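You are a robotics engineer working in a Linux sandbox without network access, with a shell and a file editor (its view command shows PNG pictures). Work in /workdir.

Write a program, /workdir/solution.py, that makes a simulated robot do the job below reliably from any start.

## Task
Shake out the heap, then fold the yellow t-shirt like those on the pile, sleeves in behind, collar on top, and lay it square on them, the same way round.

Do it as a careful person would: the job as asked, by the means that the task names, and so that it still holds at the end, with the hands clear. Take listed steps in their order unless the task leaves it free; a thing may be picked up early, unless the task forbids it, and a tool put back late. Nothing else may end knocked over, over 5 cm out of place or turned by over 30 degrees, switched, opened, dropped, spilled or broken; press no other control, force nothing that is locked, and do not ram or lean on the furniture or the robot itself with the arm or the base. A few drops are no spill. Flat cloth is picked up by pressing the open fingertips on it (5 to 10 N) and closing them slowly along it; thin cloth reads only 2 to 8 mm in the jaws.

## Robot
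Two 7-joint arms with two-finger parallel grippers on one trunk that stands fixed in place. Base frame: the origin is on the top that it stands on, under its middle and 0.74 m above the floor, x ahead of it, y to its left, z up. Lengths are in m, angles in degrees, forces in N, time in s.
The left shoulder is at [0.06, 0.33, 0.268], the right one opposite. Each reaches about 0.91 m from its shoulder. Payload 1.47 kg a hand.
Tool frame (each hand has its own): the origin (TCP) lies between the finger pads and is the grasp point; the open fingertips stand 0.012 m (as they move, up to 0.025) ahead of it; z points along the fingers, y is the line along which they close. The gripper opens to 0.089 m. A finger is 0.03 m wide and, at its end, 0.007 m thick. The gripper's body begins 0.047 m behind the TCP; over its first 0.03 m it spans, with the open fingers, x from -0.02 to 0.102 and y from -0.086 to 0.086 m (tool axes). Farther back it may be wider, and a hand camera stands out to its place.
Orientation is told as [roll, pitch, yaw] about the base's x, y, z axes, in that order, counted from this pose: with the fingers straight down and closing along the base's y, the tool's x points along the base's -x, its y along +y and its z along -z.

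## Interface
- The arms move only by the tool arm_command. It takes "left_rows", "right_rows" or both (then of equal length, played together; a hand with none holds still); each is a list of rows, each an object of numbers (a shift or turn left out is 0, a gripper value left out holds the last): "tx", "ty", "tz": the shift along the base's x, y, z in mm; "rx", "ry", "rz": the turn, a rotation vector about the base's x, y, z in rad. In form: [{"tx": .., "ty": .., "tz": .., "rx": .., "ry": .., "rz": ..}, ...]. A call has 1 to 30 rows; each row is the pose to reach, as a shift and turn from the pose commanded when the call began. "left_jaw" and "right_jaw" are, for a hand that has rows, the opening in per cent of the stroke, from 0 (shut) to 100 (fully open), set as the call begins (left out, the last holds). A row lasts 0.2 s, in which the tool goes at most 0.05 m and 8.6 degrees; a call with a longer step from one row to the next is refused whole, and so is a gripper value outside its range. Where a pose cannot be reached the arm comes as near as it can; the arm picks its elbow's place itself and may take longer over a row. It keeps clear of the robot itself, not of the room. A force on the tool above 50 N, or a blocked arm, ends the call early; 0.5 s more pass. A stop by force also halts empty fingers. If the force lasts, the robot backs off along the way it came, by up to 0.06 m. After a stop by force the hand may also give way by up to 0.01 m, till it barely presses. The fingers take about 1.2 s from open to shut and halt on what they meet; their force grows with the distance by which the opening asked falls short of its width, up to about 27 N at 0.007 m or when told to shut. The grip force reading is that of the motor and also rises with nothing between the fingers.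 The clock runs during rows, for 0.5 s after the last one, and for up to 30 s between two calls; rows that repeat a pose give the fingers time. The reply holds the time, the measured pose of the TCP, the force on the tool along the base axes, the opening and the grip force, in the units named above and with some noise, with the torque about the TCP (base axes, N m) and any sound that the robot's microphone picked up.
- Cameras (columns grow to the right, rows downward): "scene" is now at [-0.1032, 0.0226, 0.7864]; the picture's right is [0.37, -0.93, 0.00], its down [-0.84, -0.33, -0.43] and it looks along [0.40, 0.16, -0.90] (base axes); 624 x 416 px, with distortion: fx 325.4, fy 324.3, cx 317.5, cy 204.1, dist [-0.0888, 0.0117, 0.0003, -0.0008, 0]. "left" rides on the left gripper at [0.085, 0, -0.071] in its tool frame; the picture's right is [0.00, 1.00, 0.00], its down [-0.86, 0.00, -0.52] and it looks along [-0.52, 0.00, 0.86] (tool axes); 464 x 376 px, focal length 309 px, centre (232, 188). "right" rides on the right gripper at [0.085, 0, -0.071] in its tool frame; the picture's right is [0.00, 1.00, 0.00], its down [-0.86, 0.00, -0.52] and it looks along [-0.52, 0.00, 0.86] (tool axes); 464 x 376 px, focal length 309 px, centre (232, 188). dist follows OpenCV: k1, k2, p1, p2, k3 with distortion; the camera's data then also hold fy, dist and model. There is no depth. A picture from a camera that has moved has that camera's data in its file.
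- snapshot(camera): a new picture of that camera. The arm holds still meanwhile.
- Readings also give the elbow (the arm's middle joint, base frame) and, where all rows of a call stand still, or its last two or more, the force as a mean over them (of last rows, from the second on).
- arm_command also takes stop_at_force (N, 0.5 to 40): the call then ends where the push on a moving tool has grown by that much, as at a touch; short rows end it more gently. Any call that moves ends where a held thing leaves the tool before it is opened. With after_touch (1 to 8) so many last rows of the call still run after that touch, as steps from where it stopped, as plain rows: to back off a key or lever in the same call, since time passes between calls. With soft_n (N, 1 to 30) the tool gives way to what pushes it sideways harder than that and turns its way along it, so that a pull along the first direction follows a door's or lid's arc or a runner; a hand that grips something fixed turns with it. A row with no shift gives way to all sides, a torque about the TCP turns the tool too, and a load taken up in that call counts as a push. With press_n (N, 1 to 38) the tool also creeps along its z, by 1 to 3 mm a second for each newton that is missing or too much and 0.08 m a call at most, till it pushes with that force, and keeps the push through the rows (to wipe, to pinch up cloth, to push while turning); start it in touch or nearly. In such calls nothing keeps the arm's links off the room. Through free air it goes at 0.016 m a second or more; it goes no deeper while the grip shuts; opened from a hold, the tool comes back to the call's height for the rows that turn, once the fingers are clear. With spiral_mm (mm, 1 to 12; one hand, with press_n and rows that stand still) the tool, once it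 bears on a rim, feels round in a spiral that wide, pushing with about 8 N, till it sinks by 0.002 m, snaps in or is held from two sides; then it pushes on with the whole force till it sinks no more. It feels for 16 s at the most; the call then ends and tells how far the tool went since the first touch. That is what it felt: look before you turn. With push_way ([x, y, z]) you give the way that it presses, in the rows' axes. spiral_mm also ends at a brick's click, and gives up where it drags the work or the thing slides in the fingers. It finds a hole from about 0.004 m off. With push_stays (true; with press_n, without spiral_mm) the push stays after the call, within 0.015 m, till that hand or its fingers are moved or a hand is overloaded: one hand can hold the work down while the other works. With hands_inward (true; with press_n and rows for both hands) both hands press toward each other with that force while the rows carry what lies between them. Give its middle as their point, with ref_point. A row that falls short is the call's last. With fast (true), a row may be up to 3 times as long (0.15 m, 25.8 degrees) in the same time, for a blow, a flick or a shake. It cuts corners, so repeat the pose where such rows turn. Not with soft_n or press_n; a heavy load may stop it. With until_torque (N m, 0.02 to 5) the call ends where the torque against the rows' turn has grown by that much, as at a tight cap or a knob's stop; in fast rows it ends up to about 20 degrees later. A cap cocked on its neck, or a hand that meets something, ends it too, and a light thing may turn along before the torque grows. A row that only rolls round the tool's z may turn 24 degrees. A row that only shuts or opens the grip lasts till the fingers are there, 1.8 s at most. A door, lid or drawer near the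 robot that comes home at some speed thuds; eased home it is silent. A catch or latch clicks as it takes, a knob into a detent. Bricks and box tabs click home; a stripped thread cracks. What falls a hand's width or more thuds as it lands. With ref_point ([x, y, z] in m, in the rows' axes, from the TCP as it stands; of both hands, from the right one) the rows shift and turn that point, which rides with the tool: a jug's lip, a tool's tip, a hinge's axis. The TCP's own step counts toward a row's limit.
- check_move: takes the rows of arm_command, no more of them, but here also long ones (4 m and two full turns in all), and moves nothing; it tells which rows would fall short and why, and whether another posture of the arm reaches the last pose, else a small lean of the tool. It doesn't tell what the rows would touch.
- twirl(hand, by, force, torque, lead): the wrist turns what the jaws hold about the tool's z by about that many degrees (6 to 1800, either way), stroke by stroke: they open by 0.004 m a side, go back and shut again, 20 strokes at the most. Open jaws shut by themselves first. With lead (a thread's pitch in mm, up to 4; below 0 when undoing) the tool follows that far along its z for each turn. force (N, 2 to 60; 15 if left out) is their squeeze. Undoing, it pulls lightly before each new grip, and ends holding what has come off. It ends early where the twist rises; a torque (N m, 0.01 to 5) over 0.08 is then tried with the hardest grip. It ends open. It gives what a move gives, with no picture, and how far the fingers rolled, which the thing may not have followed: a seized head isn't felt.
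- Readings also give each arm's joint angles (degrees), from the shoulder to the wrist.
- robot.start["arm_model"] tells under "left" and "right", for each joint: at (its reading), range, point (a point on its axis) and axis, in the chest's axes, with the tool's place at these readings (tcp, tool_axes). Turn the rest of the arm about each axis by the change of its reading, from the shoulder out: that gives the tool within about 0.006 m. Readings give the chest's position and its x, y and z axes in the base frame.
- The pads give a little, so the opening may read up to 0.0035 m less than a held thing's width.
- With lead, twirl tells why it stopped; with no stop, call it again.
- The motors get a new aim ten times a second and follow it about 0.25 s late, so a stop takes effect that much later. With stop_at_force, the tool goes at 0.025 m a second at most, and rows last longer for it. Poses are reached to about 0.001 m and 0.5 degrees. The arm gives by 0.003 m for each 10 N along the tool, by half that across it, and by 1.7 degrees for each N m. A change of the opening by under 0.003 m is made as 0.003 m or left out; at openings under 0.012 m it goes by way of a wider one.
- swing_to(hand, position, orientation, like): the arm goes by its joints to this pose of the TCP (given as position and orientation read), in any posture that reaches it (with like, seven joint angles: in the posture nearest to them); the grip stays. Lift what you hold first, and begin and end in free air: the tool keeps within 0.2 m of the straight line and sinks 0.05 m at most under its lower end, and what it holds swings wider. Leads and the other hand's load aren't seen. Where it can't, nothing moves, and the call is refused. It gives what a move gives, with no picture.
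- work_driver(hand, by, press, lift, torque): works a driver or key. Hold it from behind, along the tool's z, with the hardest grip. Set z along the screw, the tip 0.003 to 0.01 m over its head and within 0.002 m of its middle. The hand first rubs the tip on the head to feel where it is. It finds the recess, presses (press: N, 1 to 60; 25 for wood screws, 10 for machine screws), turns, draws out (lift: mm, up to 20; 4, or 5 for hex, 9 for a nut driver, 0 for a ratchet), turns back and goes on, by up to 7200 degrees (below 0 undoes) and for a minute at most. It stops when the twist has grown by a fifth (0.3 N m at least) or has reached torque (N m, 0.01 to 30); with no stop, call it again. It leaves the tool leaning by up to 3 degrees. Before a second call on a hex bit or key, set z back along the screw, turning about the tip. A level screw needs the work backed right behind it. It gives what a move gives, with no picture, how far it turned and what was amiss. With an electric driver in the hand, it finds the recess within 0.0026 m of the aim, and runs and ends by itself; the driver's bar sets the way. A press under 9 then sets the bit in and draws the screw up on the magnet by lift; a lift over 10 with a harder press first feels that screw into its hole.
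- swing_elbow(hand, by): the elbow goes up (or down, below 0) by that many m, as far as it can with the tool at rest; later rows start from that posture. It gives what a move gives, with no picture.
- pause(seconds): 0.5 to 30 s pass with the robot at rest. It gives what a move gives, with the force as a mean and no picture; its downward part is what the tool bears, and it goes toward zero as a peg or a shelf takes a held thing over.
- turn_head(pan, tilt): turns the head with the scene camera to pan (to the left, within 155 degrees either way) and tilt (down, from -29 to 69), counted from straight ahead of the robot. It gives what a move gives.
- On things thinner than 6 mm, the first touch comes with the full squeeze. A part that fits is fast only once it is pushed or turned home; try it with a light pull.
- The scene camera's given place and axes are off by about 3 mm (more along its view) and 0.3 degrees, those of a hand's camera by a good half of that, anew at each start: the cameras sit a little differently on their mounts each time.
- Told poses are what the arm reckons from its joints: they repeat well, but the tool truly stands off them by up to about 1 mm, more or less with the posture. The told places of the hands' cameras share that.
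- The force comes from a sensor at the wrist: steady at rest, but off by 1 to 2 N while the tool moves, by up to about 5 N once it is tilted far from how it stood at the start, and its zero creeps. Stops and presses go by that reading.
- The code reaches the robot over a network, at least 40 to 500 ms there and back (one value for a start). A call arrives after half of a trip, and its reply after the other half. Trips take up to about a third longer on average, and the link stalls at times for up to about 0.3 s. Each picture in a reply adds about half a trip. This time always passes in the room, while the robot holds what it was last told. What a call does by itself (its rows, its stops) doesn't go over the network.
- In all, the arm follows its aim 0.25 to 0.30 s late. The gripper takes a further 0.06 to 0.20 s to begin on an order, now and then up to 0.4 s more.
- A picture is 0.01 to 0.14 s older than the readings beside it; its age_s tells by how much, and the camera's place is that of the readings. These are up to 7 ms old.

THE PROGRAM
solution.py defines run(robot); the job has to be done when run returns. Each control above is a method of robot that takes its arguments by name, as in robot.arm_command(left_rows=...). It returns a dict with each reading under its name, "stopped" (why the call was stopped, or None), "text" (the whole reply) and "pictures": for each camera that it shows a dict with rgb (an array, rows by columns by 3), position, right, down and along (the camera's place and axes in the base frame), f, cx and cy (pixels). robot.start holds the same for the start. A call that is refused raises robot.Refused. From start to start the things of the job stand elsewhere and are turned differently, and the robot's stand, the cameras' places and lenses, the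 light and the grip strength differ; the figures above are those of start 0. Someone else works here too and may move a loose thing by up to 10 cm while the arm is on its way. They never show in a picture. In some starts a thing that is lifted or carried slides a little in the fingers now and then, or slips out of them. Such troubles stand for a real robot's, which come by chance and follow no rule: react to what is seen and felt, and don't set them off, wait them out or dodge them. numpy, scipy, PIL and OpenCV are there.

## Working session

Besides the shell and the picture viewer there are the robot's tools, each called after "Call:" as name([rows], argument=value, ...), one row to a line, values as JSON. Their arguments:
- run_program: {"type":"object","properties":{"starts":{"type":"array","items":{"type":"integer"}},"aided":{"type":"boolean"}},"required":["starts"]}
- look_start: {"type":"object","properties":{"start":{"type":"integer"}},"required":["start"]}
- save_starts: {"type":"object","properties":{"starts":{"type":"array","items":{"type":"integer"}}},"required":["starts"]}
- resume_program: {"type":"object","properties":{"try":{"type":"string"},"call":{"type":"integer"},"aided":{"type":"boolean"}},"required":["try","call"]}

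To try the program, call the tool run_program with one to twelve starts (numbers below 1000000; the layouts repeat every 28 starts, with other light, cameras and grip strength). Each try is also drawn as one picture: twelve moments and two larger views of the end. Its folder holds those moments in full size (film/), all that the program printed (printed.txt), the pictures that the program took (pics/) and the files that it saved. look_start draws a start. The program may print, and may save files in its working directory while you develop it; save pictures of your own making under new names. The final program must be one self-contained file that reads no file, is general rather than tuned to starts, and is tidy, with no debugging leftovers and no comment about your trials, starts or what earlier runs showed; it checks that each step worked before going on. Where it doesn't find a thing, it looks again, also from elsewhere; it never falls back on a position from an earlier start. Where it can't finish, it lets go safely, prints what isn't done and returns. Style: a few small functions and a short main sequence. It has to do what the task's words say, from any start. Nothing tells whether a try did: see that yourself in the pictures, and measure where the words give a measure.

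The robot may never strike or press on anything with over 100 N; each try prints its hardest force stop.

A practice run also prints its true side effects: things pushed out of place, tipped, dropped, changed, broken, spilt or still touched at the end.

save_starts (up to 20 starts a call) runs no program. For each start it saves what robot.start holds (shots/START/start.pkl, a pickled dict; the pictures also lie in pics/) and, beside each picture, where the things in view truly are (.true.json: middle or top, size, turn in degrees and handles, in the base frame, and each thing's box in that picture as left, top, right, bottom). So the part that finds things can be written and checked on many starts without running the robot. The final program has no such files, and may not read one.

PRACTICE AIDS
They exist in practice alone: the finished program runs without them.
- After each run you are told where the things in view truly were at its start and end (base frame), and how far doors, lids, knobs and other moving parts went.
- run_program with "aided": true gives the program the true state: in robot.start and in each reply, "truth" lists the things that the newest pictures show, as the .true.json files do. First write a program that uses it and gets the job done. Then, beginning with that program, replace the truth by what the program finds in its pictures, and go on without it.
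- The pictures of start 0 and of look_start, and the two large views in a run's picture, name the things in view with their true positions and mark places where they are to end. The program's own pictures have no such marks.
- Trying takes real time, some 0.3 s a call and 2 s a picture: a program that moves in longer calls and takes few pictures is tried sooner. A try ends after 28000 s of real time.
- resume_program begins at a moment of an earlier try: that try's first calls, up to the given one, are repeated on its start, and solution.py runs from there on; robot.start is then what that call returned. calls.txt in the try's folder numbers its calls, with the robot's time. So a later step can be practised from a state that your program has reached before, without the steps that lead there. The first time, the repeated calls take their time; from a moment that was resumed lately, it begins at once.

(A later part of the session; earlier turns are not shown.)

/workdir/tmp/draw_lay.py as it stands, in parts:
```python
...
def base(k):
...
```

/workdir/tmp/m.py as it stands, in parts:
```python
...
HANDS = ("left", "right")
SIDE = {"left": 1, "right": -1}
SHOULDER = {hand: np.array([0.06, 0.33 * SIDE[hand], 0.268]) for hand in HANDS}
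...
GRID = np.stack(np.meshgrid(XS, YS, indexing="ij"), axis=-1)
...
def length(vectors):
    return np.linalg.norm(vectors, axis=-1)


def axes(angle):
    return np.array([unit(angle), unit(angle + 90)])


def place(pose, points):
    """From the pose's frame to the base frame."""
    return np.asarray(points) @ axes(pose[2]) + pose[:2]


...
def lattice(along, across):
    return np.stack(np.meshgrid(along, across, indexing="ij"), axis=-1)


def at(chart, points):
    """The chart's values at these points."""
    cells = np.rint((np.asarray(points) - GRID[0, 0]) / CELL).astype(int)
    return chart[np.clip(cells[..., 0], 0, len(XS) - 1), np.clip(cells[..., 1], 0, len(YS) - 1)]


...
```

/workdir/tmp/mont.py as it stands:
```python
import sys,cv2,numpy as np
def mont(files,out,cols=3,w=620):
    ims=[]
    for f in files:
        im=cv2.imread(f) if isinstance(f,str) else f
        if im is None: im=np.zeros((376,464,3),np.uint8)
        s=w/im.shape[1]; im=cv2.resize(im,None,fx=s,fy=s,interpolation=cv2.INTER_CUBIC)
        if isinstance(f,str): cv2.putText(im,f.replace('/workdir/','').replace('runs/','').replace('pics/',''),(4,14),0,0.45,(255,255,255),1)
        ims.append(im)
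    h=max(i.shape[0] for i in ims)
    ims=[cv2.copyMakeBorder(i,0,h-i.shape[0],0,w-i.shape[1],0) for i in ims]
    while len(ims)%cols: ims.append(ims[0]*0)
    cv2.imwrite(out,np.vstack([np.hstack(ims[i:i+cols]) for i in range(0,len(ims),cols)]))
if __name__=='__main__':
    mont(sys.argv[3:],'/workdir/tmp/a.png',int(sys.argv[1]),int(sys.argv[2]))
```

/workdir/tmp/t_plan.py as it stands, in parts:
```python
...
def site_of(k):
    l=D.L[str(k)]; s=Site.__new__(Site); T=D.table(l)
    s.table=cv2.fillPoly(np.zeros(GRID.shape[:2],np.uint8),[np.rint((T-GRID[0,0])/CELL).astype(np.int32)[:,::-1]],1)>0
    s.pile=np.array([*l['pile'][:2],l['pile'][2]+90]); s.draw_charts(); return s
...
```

View /workdir/tmp/a.png

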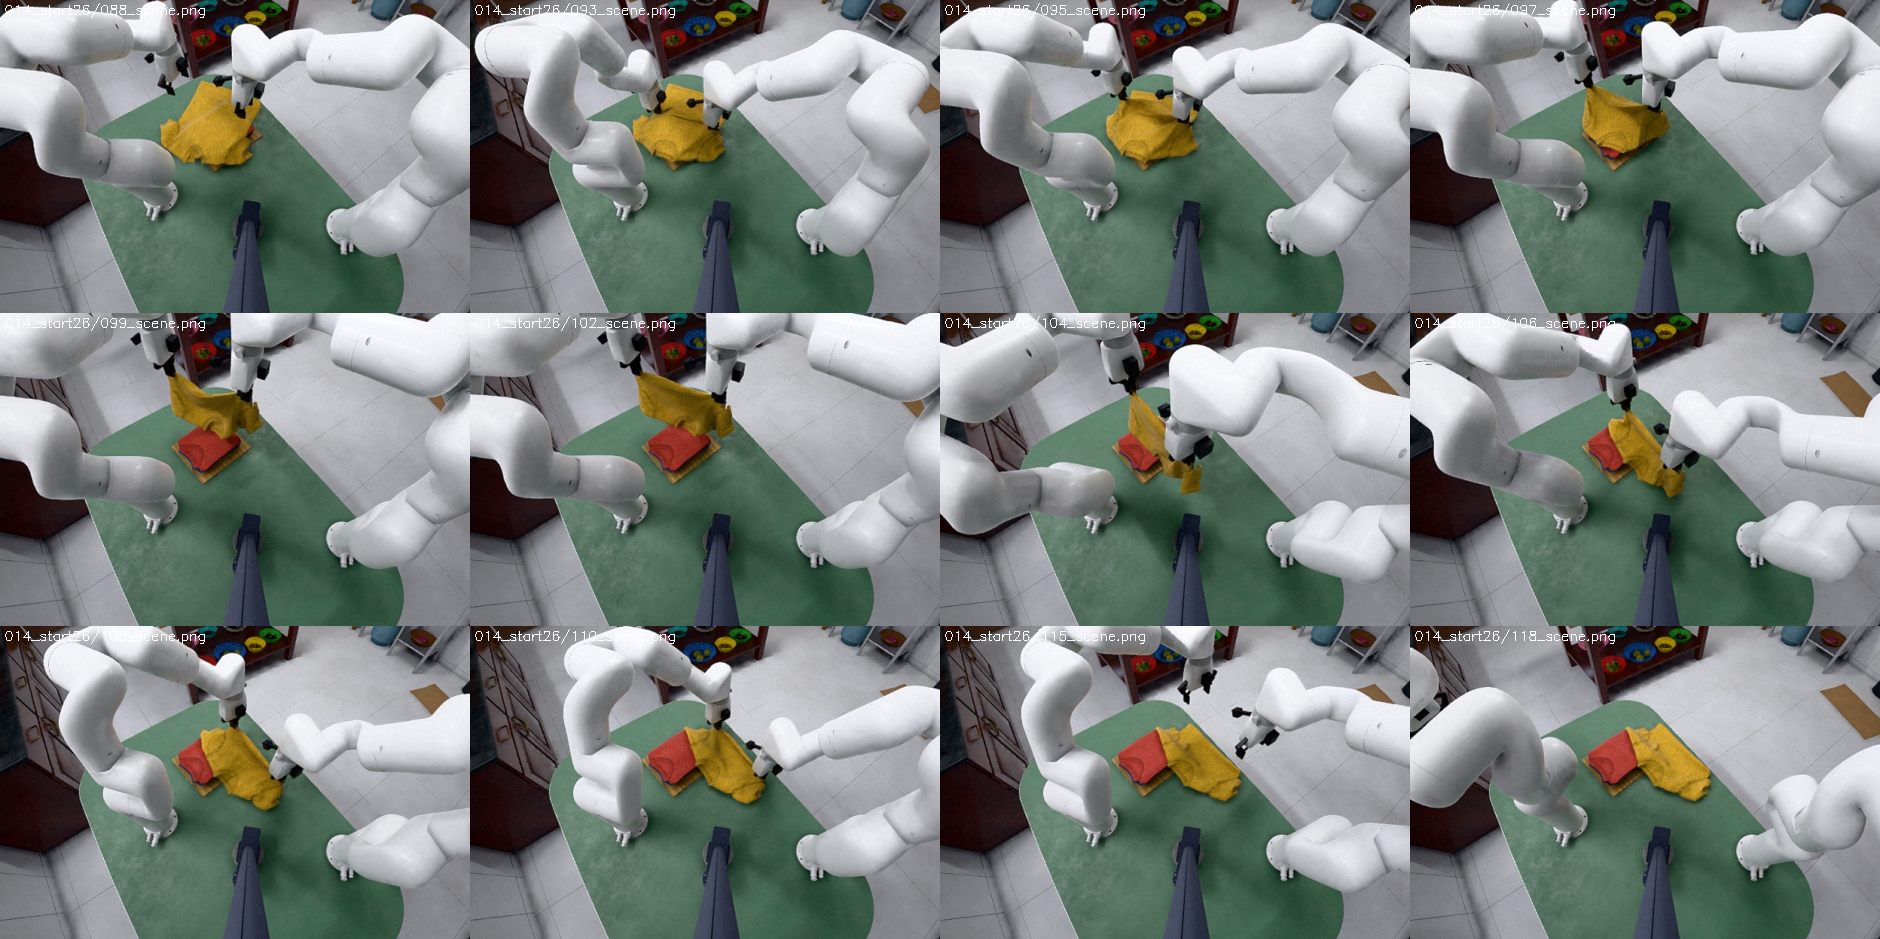

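```bash
cd /workdir; ls runs/010_start48/pics/*.png runs/010_start37/pics/*.png | tr '\n' ' ' | sed 's/runs.010_start//g'; grep -n "def main" -A75 runs/010_start48/solution.py | cut -c1-220 | sed -n 20,76p; python3 tmp/mont.py 4 440 $(ls runs/010_start48/pics/*[tf].png | tail -4) $(ls runs/010_start37/pics/*[tf].png | tail -4)
```

```text
37/pics/000_left.png 37/pics/000_right.png 37/pics/000_scene.png 37/pics/025_scene.png 37/pics/038_scene.png 37/pics/046_scene.png 37/pics/048_right.png 37/pics/063_scene.png 37/pics/072_scene.png 37/pics/074_right.png 37/pics/084_scene.png 37/pics/094_scene.png 37/pics/096_left.png 48/pics/000_left.png 48/pics/000_right.png 48/pics/000_scene.png 48/pics/024_scene.png 48/pics/037_scene.png 48/pics/045_scene.png 48/pics/047_right.png 48/pics/062_scene.png 48/pics/071_scene.png 48/pics/073_right.png 48/pics/084_scene.png 48/pics/094_scene.png 48/pics/096_left.png 204-    carry(b, [[*(m[:2] + n * 0.1), 0.25, l], [0.36, y0, 0.47, 90]])
205-    stretch(b, w + 0.04); shake(b)
206-    b.snap("scene"); show(b, "hem hold")
207-    carry(b, [[0.2, y0, 0.44, 90], [0.60, y0, 0.03, 90], [0.64, y0, 0.012, 90]], step=0.03)
208-    b.state("laid"); let_go(b)
209-    t = look(b, "flat")
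210-    close_look(b, "right", t["centre"][:2], 0.5)
211-    oc = np.array(t["own_corners"])[:, :2]; neck = np.array(t["neck"][:2]); n = norm((oc[0] + oc[1]) / 2 - neck); u = perp(n)
212-    pinch(b, {"right": (neck - 0.125 * u + 0.032 * n, azim(-u)), "left": (neck + 0.125 * u + 0.032 * n, azim(u))})
213-    m, l, w = pair(b)
214-    carry(b, [[*(m[:2] + n * 0.1), 0.25, l], [0.38, y0, 0.45, 90]])
215-    stretch(b, w + 0.04, 1.5); shake(b)
216-    b.snap("scene"); t = show(b, "shoulder hold")
217-    hang = pair(b)[0][2] - np.mean([c[2] for c in t["own_corners"][:2]]); b.log("hang", hang)
218-    thc = red["yaw"] + 90; pile = np.array(red["centre"][:2])
219-    on_pile = var % 3 == 2
220-    thp, c, z0 = (thc, pile, 0.05) if on_pile else (180 if var % 2 else 205, np.array([0.42, -0.08]), 0.0)
221-    a = unit(thp); l = thp - 90; P = c + a * 0.10; half = 0.2
222-    carry(b, [[*(P + a * 0.03), z0 + hang + 0.03, l]])
223-    carry(b, [[*(P - a * half), z0 + hang - half, l], [*(P - a * 0.045), z0 + 0.03, l], [*(P - a * 0.035), z0 + 0.012, l]], step=0.025)
224-    b.state("half laid"); let_go(b)
225-    t = look(b, "half")
226-    close_look(b, "left" if on_pile else "right", t["centre"][:2], 0.42)
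227-    oc = np.array(t["own_corners"])[:, :2]; neck = np.array(t["neck"][:2]); u = perp(a)
228-    # u points to the right side of the robot here
229-    hem = (oc[0] + oc[1]) / 2
230-    top = min(neck @ a - 0.005, hem @ a)
231-    mid = (neck @ u + hem @ u) / 2
232-    side = 0.085 if on_pile else 0.095
233-    pc = a * (top - 0.022) + u * (mid + side); pf = a * (hem @ a - 0.185) + u * (mid + side)
234-    rt = thp if var % 2 else thp - 180
235-    force, opening = [(6, 45), (10, 60), (8, 45)][var % 3]
236-    pinch(b, {"right": (pc, rt), "left": (pf, thp - 180)}, opening, force, z0)
237-    m, l, w = pair(b)
238-    carry(b, [[*(m[:2] - u * 0.06), 0.2, l], [*(m[:2] - u * 0.08), 0.45, l]], step=0.03)
239-    b.state("A hold"); b.snap("scene"); t = show(b, "A hold")
240-    a = unit(thc); u = perp(a); l = thc - 180; z0 = 0.05
241-    wid = 0.19; hang = 0.345 - opening * 0.00089 / 2
242-    C = pile + a * (0.115 - 0.04 - w / 2)
243-    B = C - u * wid / 2; main = wid - opening * 0.00089 / 2
244-    carry(b, [[*(B + u * (hang - main + 0.03)), z0 + hang + 0.03, l]])
245-    b.state("over pile")
246-    carry(b, [[*B, z0 + main, l], [*(B + u * (main - 0.02)), z0 + 0.025, l], [*(B + u * main), z0 + 0.015, l]], leans=[(0, 0), -u * 40, -u * 50], step=0.02)
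247-    b.state("on pile")
248-    b.still(HANDS, 1, jaw=20)
249-    b.go({h: b.way[h][:3] + [*u * 0.05, 0.04] for h in HANDS}, step=0.02)
250-    b.go({h: b.way[h][:3] + [0, 0, 0.1] for h in HANDS})
251-    look(b, "end")
252-    close_look(b, "left", pile, 0.38)
253-
254-def run(robot):
255-    b = Bot(robot)
256-    try: main(robot, b)
257-    except (Short, robot.Refused) as e:
258-        import traceback; b.log(traceback.format_exc()); print("aborted", repr(e))
```

View /workdir/tmp/a.png

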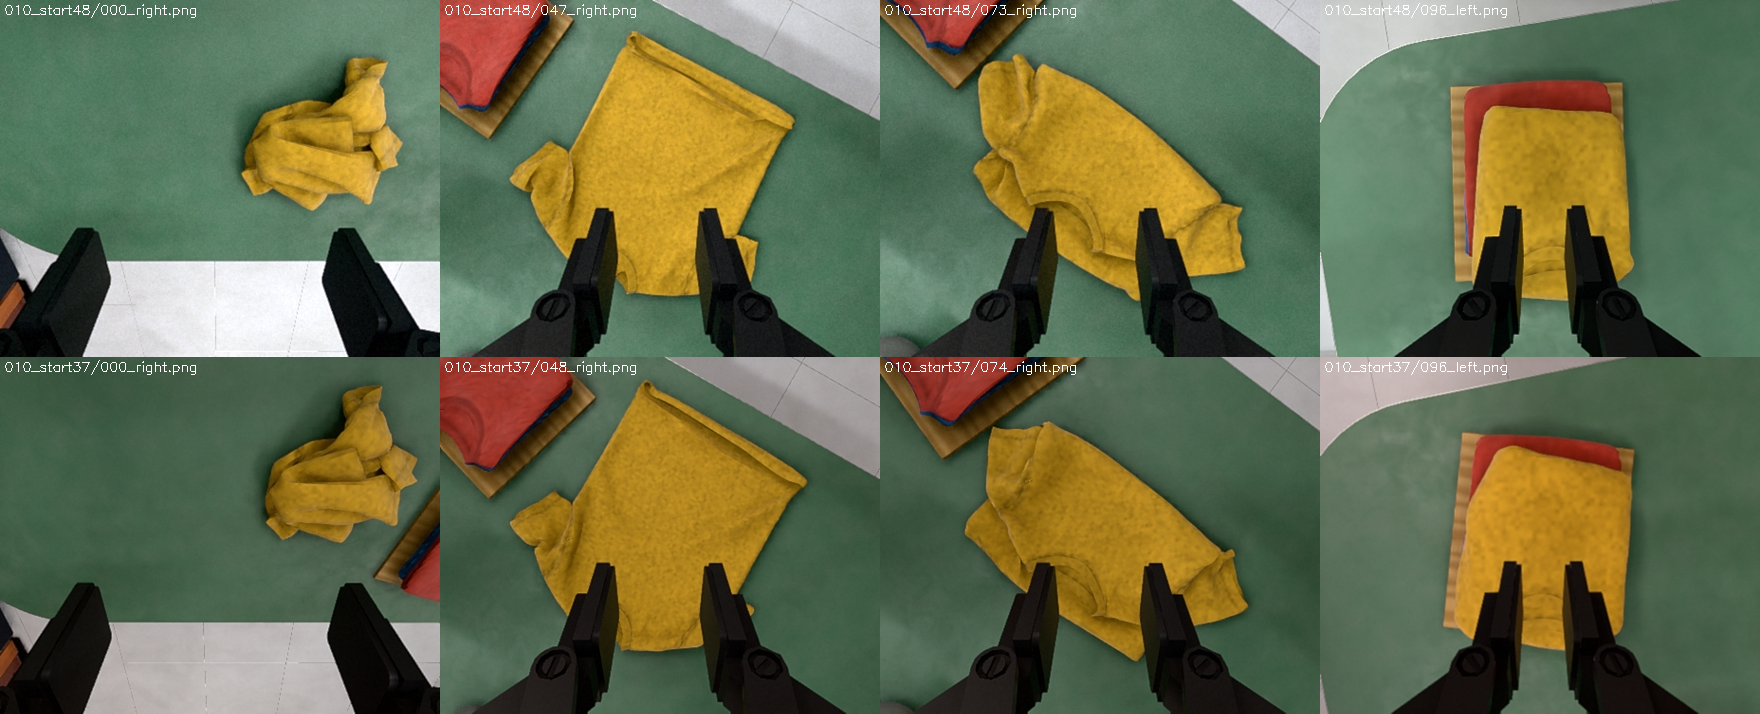

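```bash
cd /workdir; for k in 48 37; do grep -A1 "shoulder hold\|hang\|half\|flat" runs/010_start$k/log.txt | cut -c1-420; done; python3 - <<'EOF'
import cv2,numpy as np
ims=[cv2.resize(cv2.imread(f'/workdir/runs/010_start{f}_scene.png')[0:330,130:570],None,fx=1.5,fy=1.5,interpolation=cv2.INTER_CUBIC) for f in ('48/pics/062','37/pics/063')]
cv2.imwrite('/workdir/tmp/a.png',np.hstack(ims))
EOF
```

```text
[28.9 real 143]    TEXT ["stopped in row 9 (right hand): the force on the tool changed by as much as was asked; the commanded pose now lies on the row's line, as far along as the tool got"]
[28.9 real 143] stretched 0.442 l w=[0.348, 0.101, 0.396, -12.6, -0.195, 0.044] F=[-0.1, -1.9, 0.1] gap=0.0028 gf=28 q=[55, -19, -13, 104, -4, 95, 30]| r w=[0.349, -0.341, 0.396, -12.599, -0.478, -0.303] F=[-0.2, 2.5, -0.5] gap=0.0025 gf=28 q=[9, -33, -7, 114, -4, 99, 15]|
--
[71.0 real 360]    TEXT ["stopped in row 3 (right hand): the force on the tool changed by as much as was asked; the commanded pose now lies on the row's line, as far along as the tool got"]
[71.0 real 360] stretched 0.294 l w=[0.36, 0.027, 0.467, 89.8, -0.099, 0.4] F=[0.1, -1.3, -0.3] gap=0.0036 gf=28 q=[19, -1, 26, 74, 0, 108, 135]| r w=[0.359, -0.266, 0.467, -90.2, -0.2, 0.101] F=[0.1, 1.8, -0.5] gap=0.0048 gf=5 q=[-31, -28, 25, 95, 13, 110, 87]|
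--
[92.8 real 441] flat {'centre': [0.457, -0.118, 0.005], 'top_z': 0.027, 'own_corners': [[0.637, -0.276, 0.009], [0.638, 0.033, 0.026], [0.333, 0.095, 0.007], [0.345, -0.333, 0.013]], 'neck': [0.268, -0.122, 0.011], 'lies_open': 0.87}
[96.0 real 444]    swing right [0.436, -0.129, 0.375, 28.102, 27.345, 14.603] took 3.2 [27.8, -35.6, 0.3, 133.2, 0.0, 51.4, 0.1] []
--
[118.8 real 528]    TEXT ["stopped in row 3 (right hand): the force on the tool changed by as much as was asked; the commanded pose now lies on the row's line, as far along as the tool got"]
[118.8 real 528] stretched 0.279 l w=[0.378, 0.02, 0.447, 90.0, -0.1, 0.3] F=[0.4, -1.3, -0.6] gap=0.0036 gf=28 q=[16, 1, 28, 76, 0, 104, 135]| r w=[0.379, -0.259, 0.448, -89.9, -0.2, -0.2] F=[-0.1, 1.8, -0.8] gap=0.0025 gf=28 q=[-34, -27, 30, 97, 14, 107, 87]|
[122.6 real 552] shoulder hold {'centre': [0.39, -0.111, 0.294], 'top_z': 0.473, 'own_corners': [[0.409, -0.26, 0.074], [0.428, 0.037, 0.082], [0.363, 0.095, 0.368], [0.409, -0.326, 0.373]], 'neck': [0.353, -0.111, 0.45], 'lies_open': 0.18}
[122.6 real 552] hang 0.3690503289855885
[130.2 real 592] half laid l w=[0.355, 0.056, 0.012, 89.783, 0.0, 0.0] F=[0.5, -0.1, 0.3] gap=0.0036 gf=28 q=[18, 10, 24, 142, -9, 29, 140]| r w=[0.355, -0.216, 0.012, -90.118, 0.0, 0.0] F=[-0.2, 1.1, -0.1] gap=0.0025 gf=28 q=[-38, -9, 64, 160, 19, 26, 98]|
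[137.2 real 610]    swing left [0.2, 0.62, 0.3, 60.0, 0.0, 0.0] took 3.6 [-65.9, -30.7, 1.3, 129.4, 0.5, 81.2, -4.8] []
--
[140.2 real 613] half {'centre': [0.403, -0.07, 0.009], 'top_z': 0.034, 'own_corners': [[0.319, -0.224, 0.008], [0.312, 0.077, 0.003], [0.422, 0.144, 0.001], [0.416, -0.302, 0.003]], 'neck': [0.326, -0.069, 0.007], 'lies_open': 0.52}
[144.2 real 616]    swing right [0.384, -0.084, 0.295, 37.163, 24.705, 18.727] took 4.0 [73.3, -45.9, -29.7, 146.7, -35.2, 47.7, 26.6] []
[29.5 real 146]    TEXT ["stopped in row 8 (left hand): the force on the tool changed by as much as was asked; the commanded pose now lies on the row's line, as far along as the tool got"]
[29.5 real 146] stretched 0.421 l w=[0.348, 0.091, 0.397, -12.301, -0.025, 0.824] F=[-0.1, -1.4, -0.6] gap=0.0032 gf=20 q=[34, -17, 4, 102, 1, 95, 26]| r w=[0.349, -0.33, 0.396, -12.5, -0.13, -0.586] F=[-0.1, 1.4, -0.4] gap=0.0027 gf=20 q=[18, -34, -10, 115, -6, 98, 20]|
--
[73.5 real 349]    TEXT ["stopped in row 3 (left hand): the force on the tool changed by as much as was asked; the commanded pose now lies on the row's line, as far along as the tool got"]
[73.5 real 349] stretched 0.303 l w=[0.357, 0.032, 0.467, 90.0, -0.5, 0.1] F=[-0.3, -1.7, -0.6] gap=0.0041 gf=20 q=[21, -2, 23, 75, 1, 108, 134]| r w=[0.358, -0.271, 0.468, -89.901, -0.4, -0.201] F=[-0.2, 2.0, -0.2] gap=0.0041 gf=20 q=[-33, -28, 26, 95, 13, 111, 85]|
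--
[95.5 real 433] flat {'centre': [0.455, -0.107, 0.005], 'top_z': 0.037, 'own_corners': [[0.64, -0.274, 0.016], [0.659, 0.041, 0.019], [0.341, 0.114, 0.005], [0.331, -0.3, 0.006]], 'neck': [0.264, -0.103, 0.008], 'lies_open': 0.87}
[99.1 real 435]    swing right [0.434, -0.119, 0.375, 29.447, 26.995, 15.24] took 3.6 [29.0, -34.9, 0.3, 132.8, 0.6, 51.2, -0.6] []
--
[122.4 real 516]    TEXT ["stopped in row 3 (left hand): the force on the tool changed by as much as was asked; the commanded pose now lies on the row's line, as far along as the tool got"]
[122.4 real 516] stretched 0.285 l w=[0.378, 0.023, 0.447, 90.0, -0.3, -0.1] F=[0.1, -1.5, -0.3] gap=0.0027 gf=20 q=[21, 0, 23, 76, 0, 104, 134]| r w=[0.378, -0.263, 0.447, -90.101, -0.301, -0.299] F=[-0.2, 1.6, -0.2] gap=0.0019 gf=19 q=[-23, -25, 23, 98, 10, 106, 91]|
[126.5 real 540] shoulder hold {'centre': [0.391, -0.106, 0.289], 'top_z': 0.477, 'own_corners': [[0.435, -0.251, 0.065], [0.442, 0.032, 0.083], [0.391, 0.096, 0.364], [0.419, -0.273, 0.337]], 'neck': [0.355, -0.113, 0.457], 'lies_open': 0.19}
[126.5 real 540] hang 0.37290051175362776
[134.7 real 583] half laid l w=[0.355, 0.059, 0.012, 89.98, 0.0, 0.0] F=[0.4, -0.7, 0.4] gap=0.0027 gf=20 q=[22, 9, 20, 143, -8, 28, 139]| r w=[0.355, -0.219, 0.012, -90.121, 0.0, 0.0] F=[-0.2, 1.0, 0.1] gap=0.0019 gf=20 q=[-20, -6, 43, 161, 11, 24, 102]|
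[141.9 real 605]    swing left [0.2, 0.62, 0.3, 60.0, 0.0, 0.0] took 3.7 [-62.2, -31.0, -1.6, 129.7, -0.8, 81.0, -3.3] []
--
[145.1 real 609] half {'centre': [0.412, -0.066, 0.009], 'top_z': 0.042, 'own_corners': [[0.321, -0.214, 0.002], [0.314, 0.083, 0.002], [0.438, 0.13, 0.001], [0.446, -0.291, 0.007]], 'neck': [0.325, -0.072, 0.006], 'lies_open': 0.52}
[148.1 real 611]    swing right [0.393, -0.08, 0.295, 36.87, 24.8, 18.6] took 3.0 [-2.1, -44.8, 32.3, 145.5, 37.0, 47.2, -27.9] []
```

View /workdir/tmp/a.png

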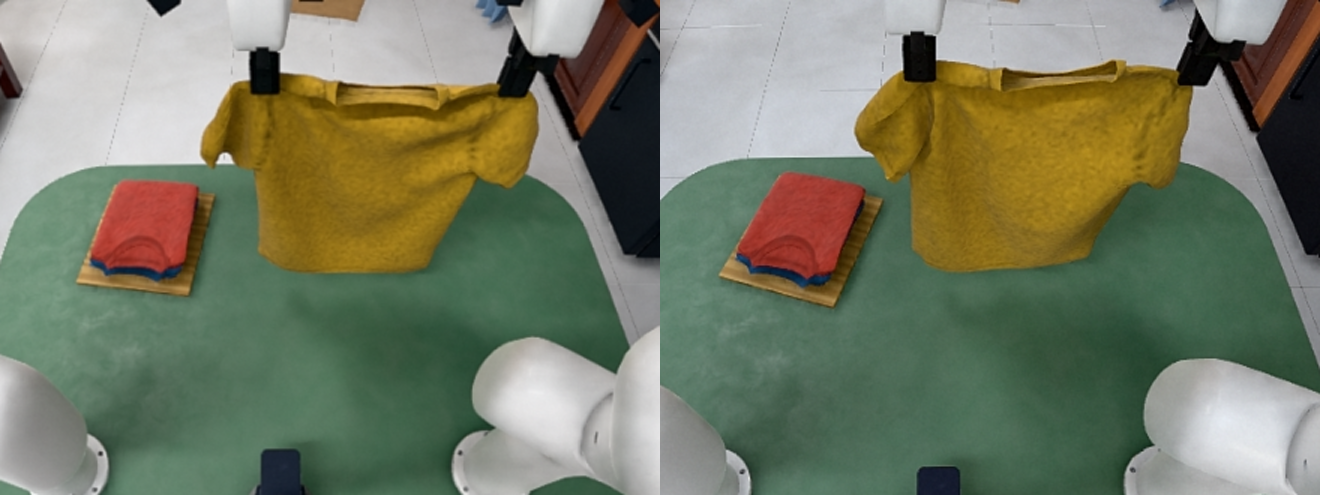

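```bash
cd /workdir; cat > tmp/t_feas.py <<'EOF'
import sys; sys.path.insert(0,'/workdir/tmp')
from t_plan import *
ims=[]
post=length(GRID-(0.01,0)); foot={h:length(GRID-SHOULDER[h][:2]) for h in HANDS}
for k in range(28):
    s=site_of(k); im=D.base(k); best=None
    sh=np.arange(-0.4,0.401,0.01); O=lattice(sh,sh).reshape(-1,1,2)+(0.4,0.1)
    for sense in (1,-1):
      for ang in np.arange(-70,71,5):
        A=axes(ang); P=lambda pts:O+np.reshape(pts,(-1,2))@A
        body=P(lattice(-sense*np.linspace(0,0.40,6),np.linspace(-0.15,0.15,5)))
        ok=(at(s.from_edge,body).min(1)>-0.01)&(at(post,body).min(1)>0.08)&(np.minimum(at(foot['left'],body),at(foot['right'],body)).min(1)>0.075)
        clear=np.full(len(O),1.0)
        for h in HANDS:
            path=P(lattice(-sense*np.linspace(0,0.40,5),[SIDE[h]*0.13])); pin=P([(-sense*0.185,SIDE[h]*0.135)])
            ok&=(at(post,path).min(1)>0.11)&(at(foot[h],path).min(1)>0.21)&(at(foot[h],path).max(1)<0.8)
            ok&=(at(post,pin).min(1)>0.14)&(at(foot[h],pin).min(1)>0.23)&(at(foot[h],pin).max(1)<0.72)&(at(s.from_edge,pin).min(1)>0.035)
            clear=np.minimum(clear,at(s.from_pile,pin)[:,0])
        clear=np.where(ok,clear,-1)
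        if best is None or clear.max()>best[0]: best=(clear.max(),np.array([*O[clear.argmax(),0],ang]),sense)
    c,pose,sense=best
    cv2.polylines(im,[D.px(place(pose,[(0,.16),(0,-.16),(-sense*.41,-.16),(-sense*.41,.16)]))],True,(0,220,250),2)
    for h in HANDS: cv2.circle(im,tuple(D.px(place(pose,(-sense*0.185,SIDE[h]*0.135)))[0].tolist()),4,(255,0,0),-1)
    cv2.putText(im,'%d: %.3f a%d s%d'%(k,c,pose[2],sense),(120,20),0,0.5,(0,0,0),1); ims.append(im[:240,40:310])
cv2.imwrite('/workdir/tmp/a.png',np.vstack([np.hstack(ims[i:i+7]) for i in range(0,28,7)]))
EOF
python3 tmp/t_feas.py
```

```text
(no output)
```

View /workdir/tmp/a.png

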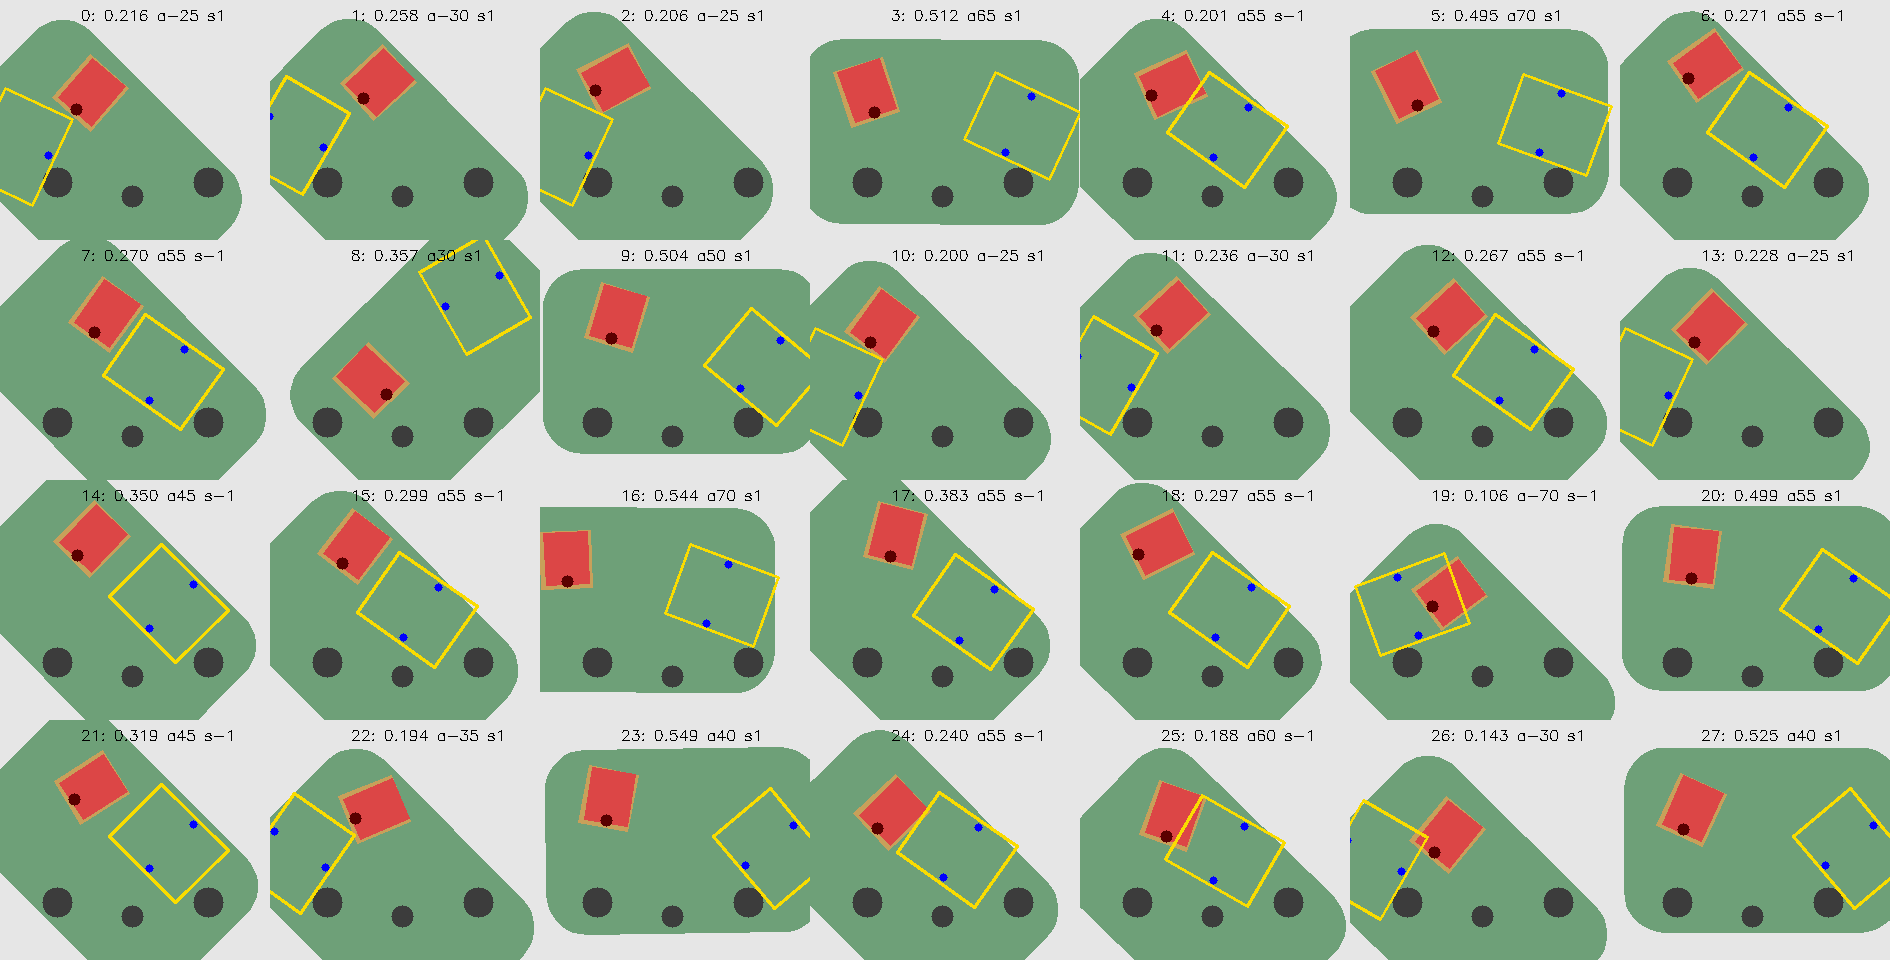

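```bash
cd /workdir; python3 - <<'EOF'
s=open('tmp/t_feas.py').read()
s=s.replace("            clear=np.minimum","            o='left' if h=='right' else 'right'; ok&=(at(foot[o],path).min(1)>0.24)&(path[...,0].min(1)>0.1)\n            clear=np.minimum").replace("np.arange(-70,71,5)","np.arange(-60,61,5)")
open('tmp/t_feas.py','w').write(s)
EOF
python3 tmp/t_feas.py
```

```text
(no output)
```

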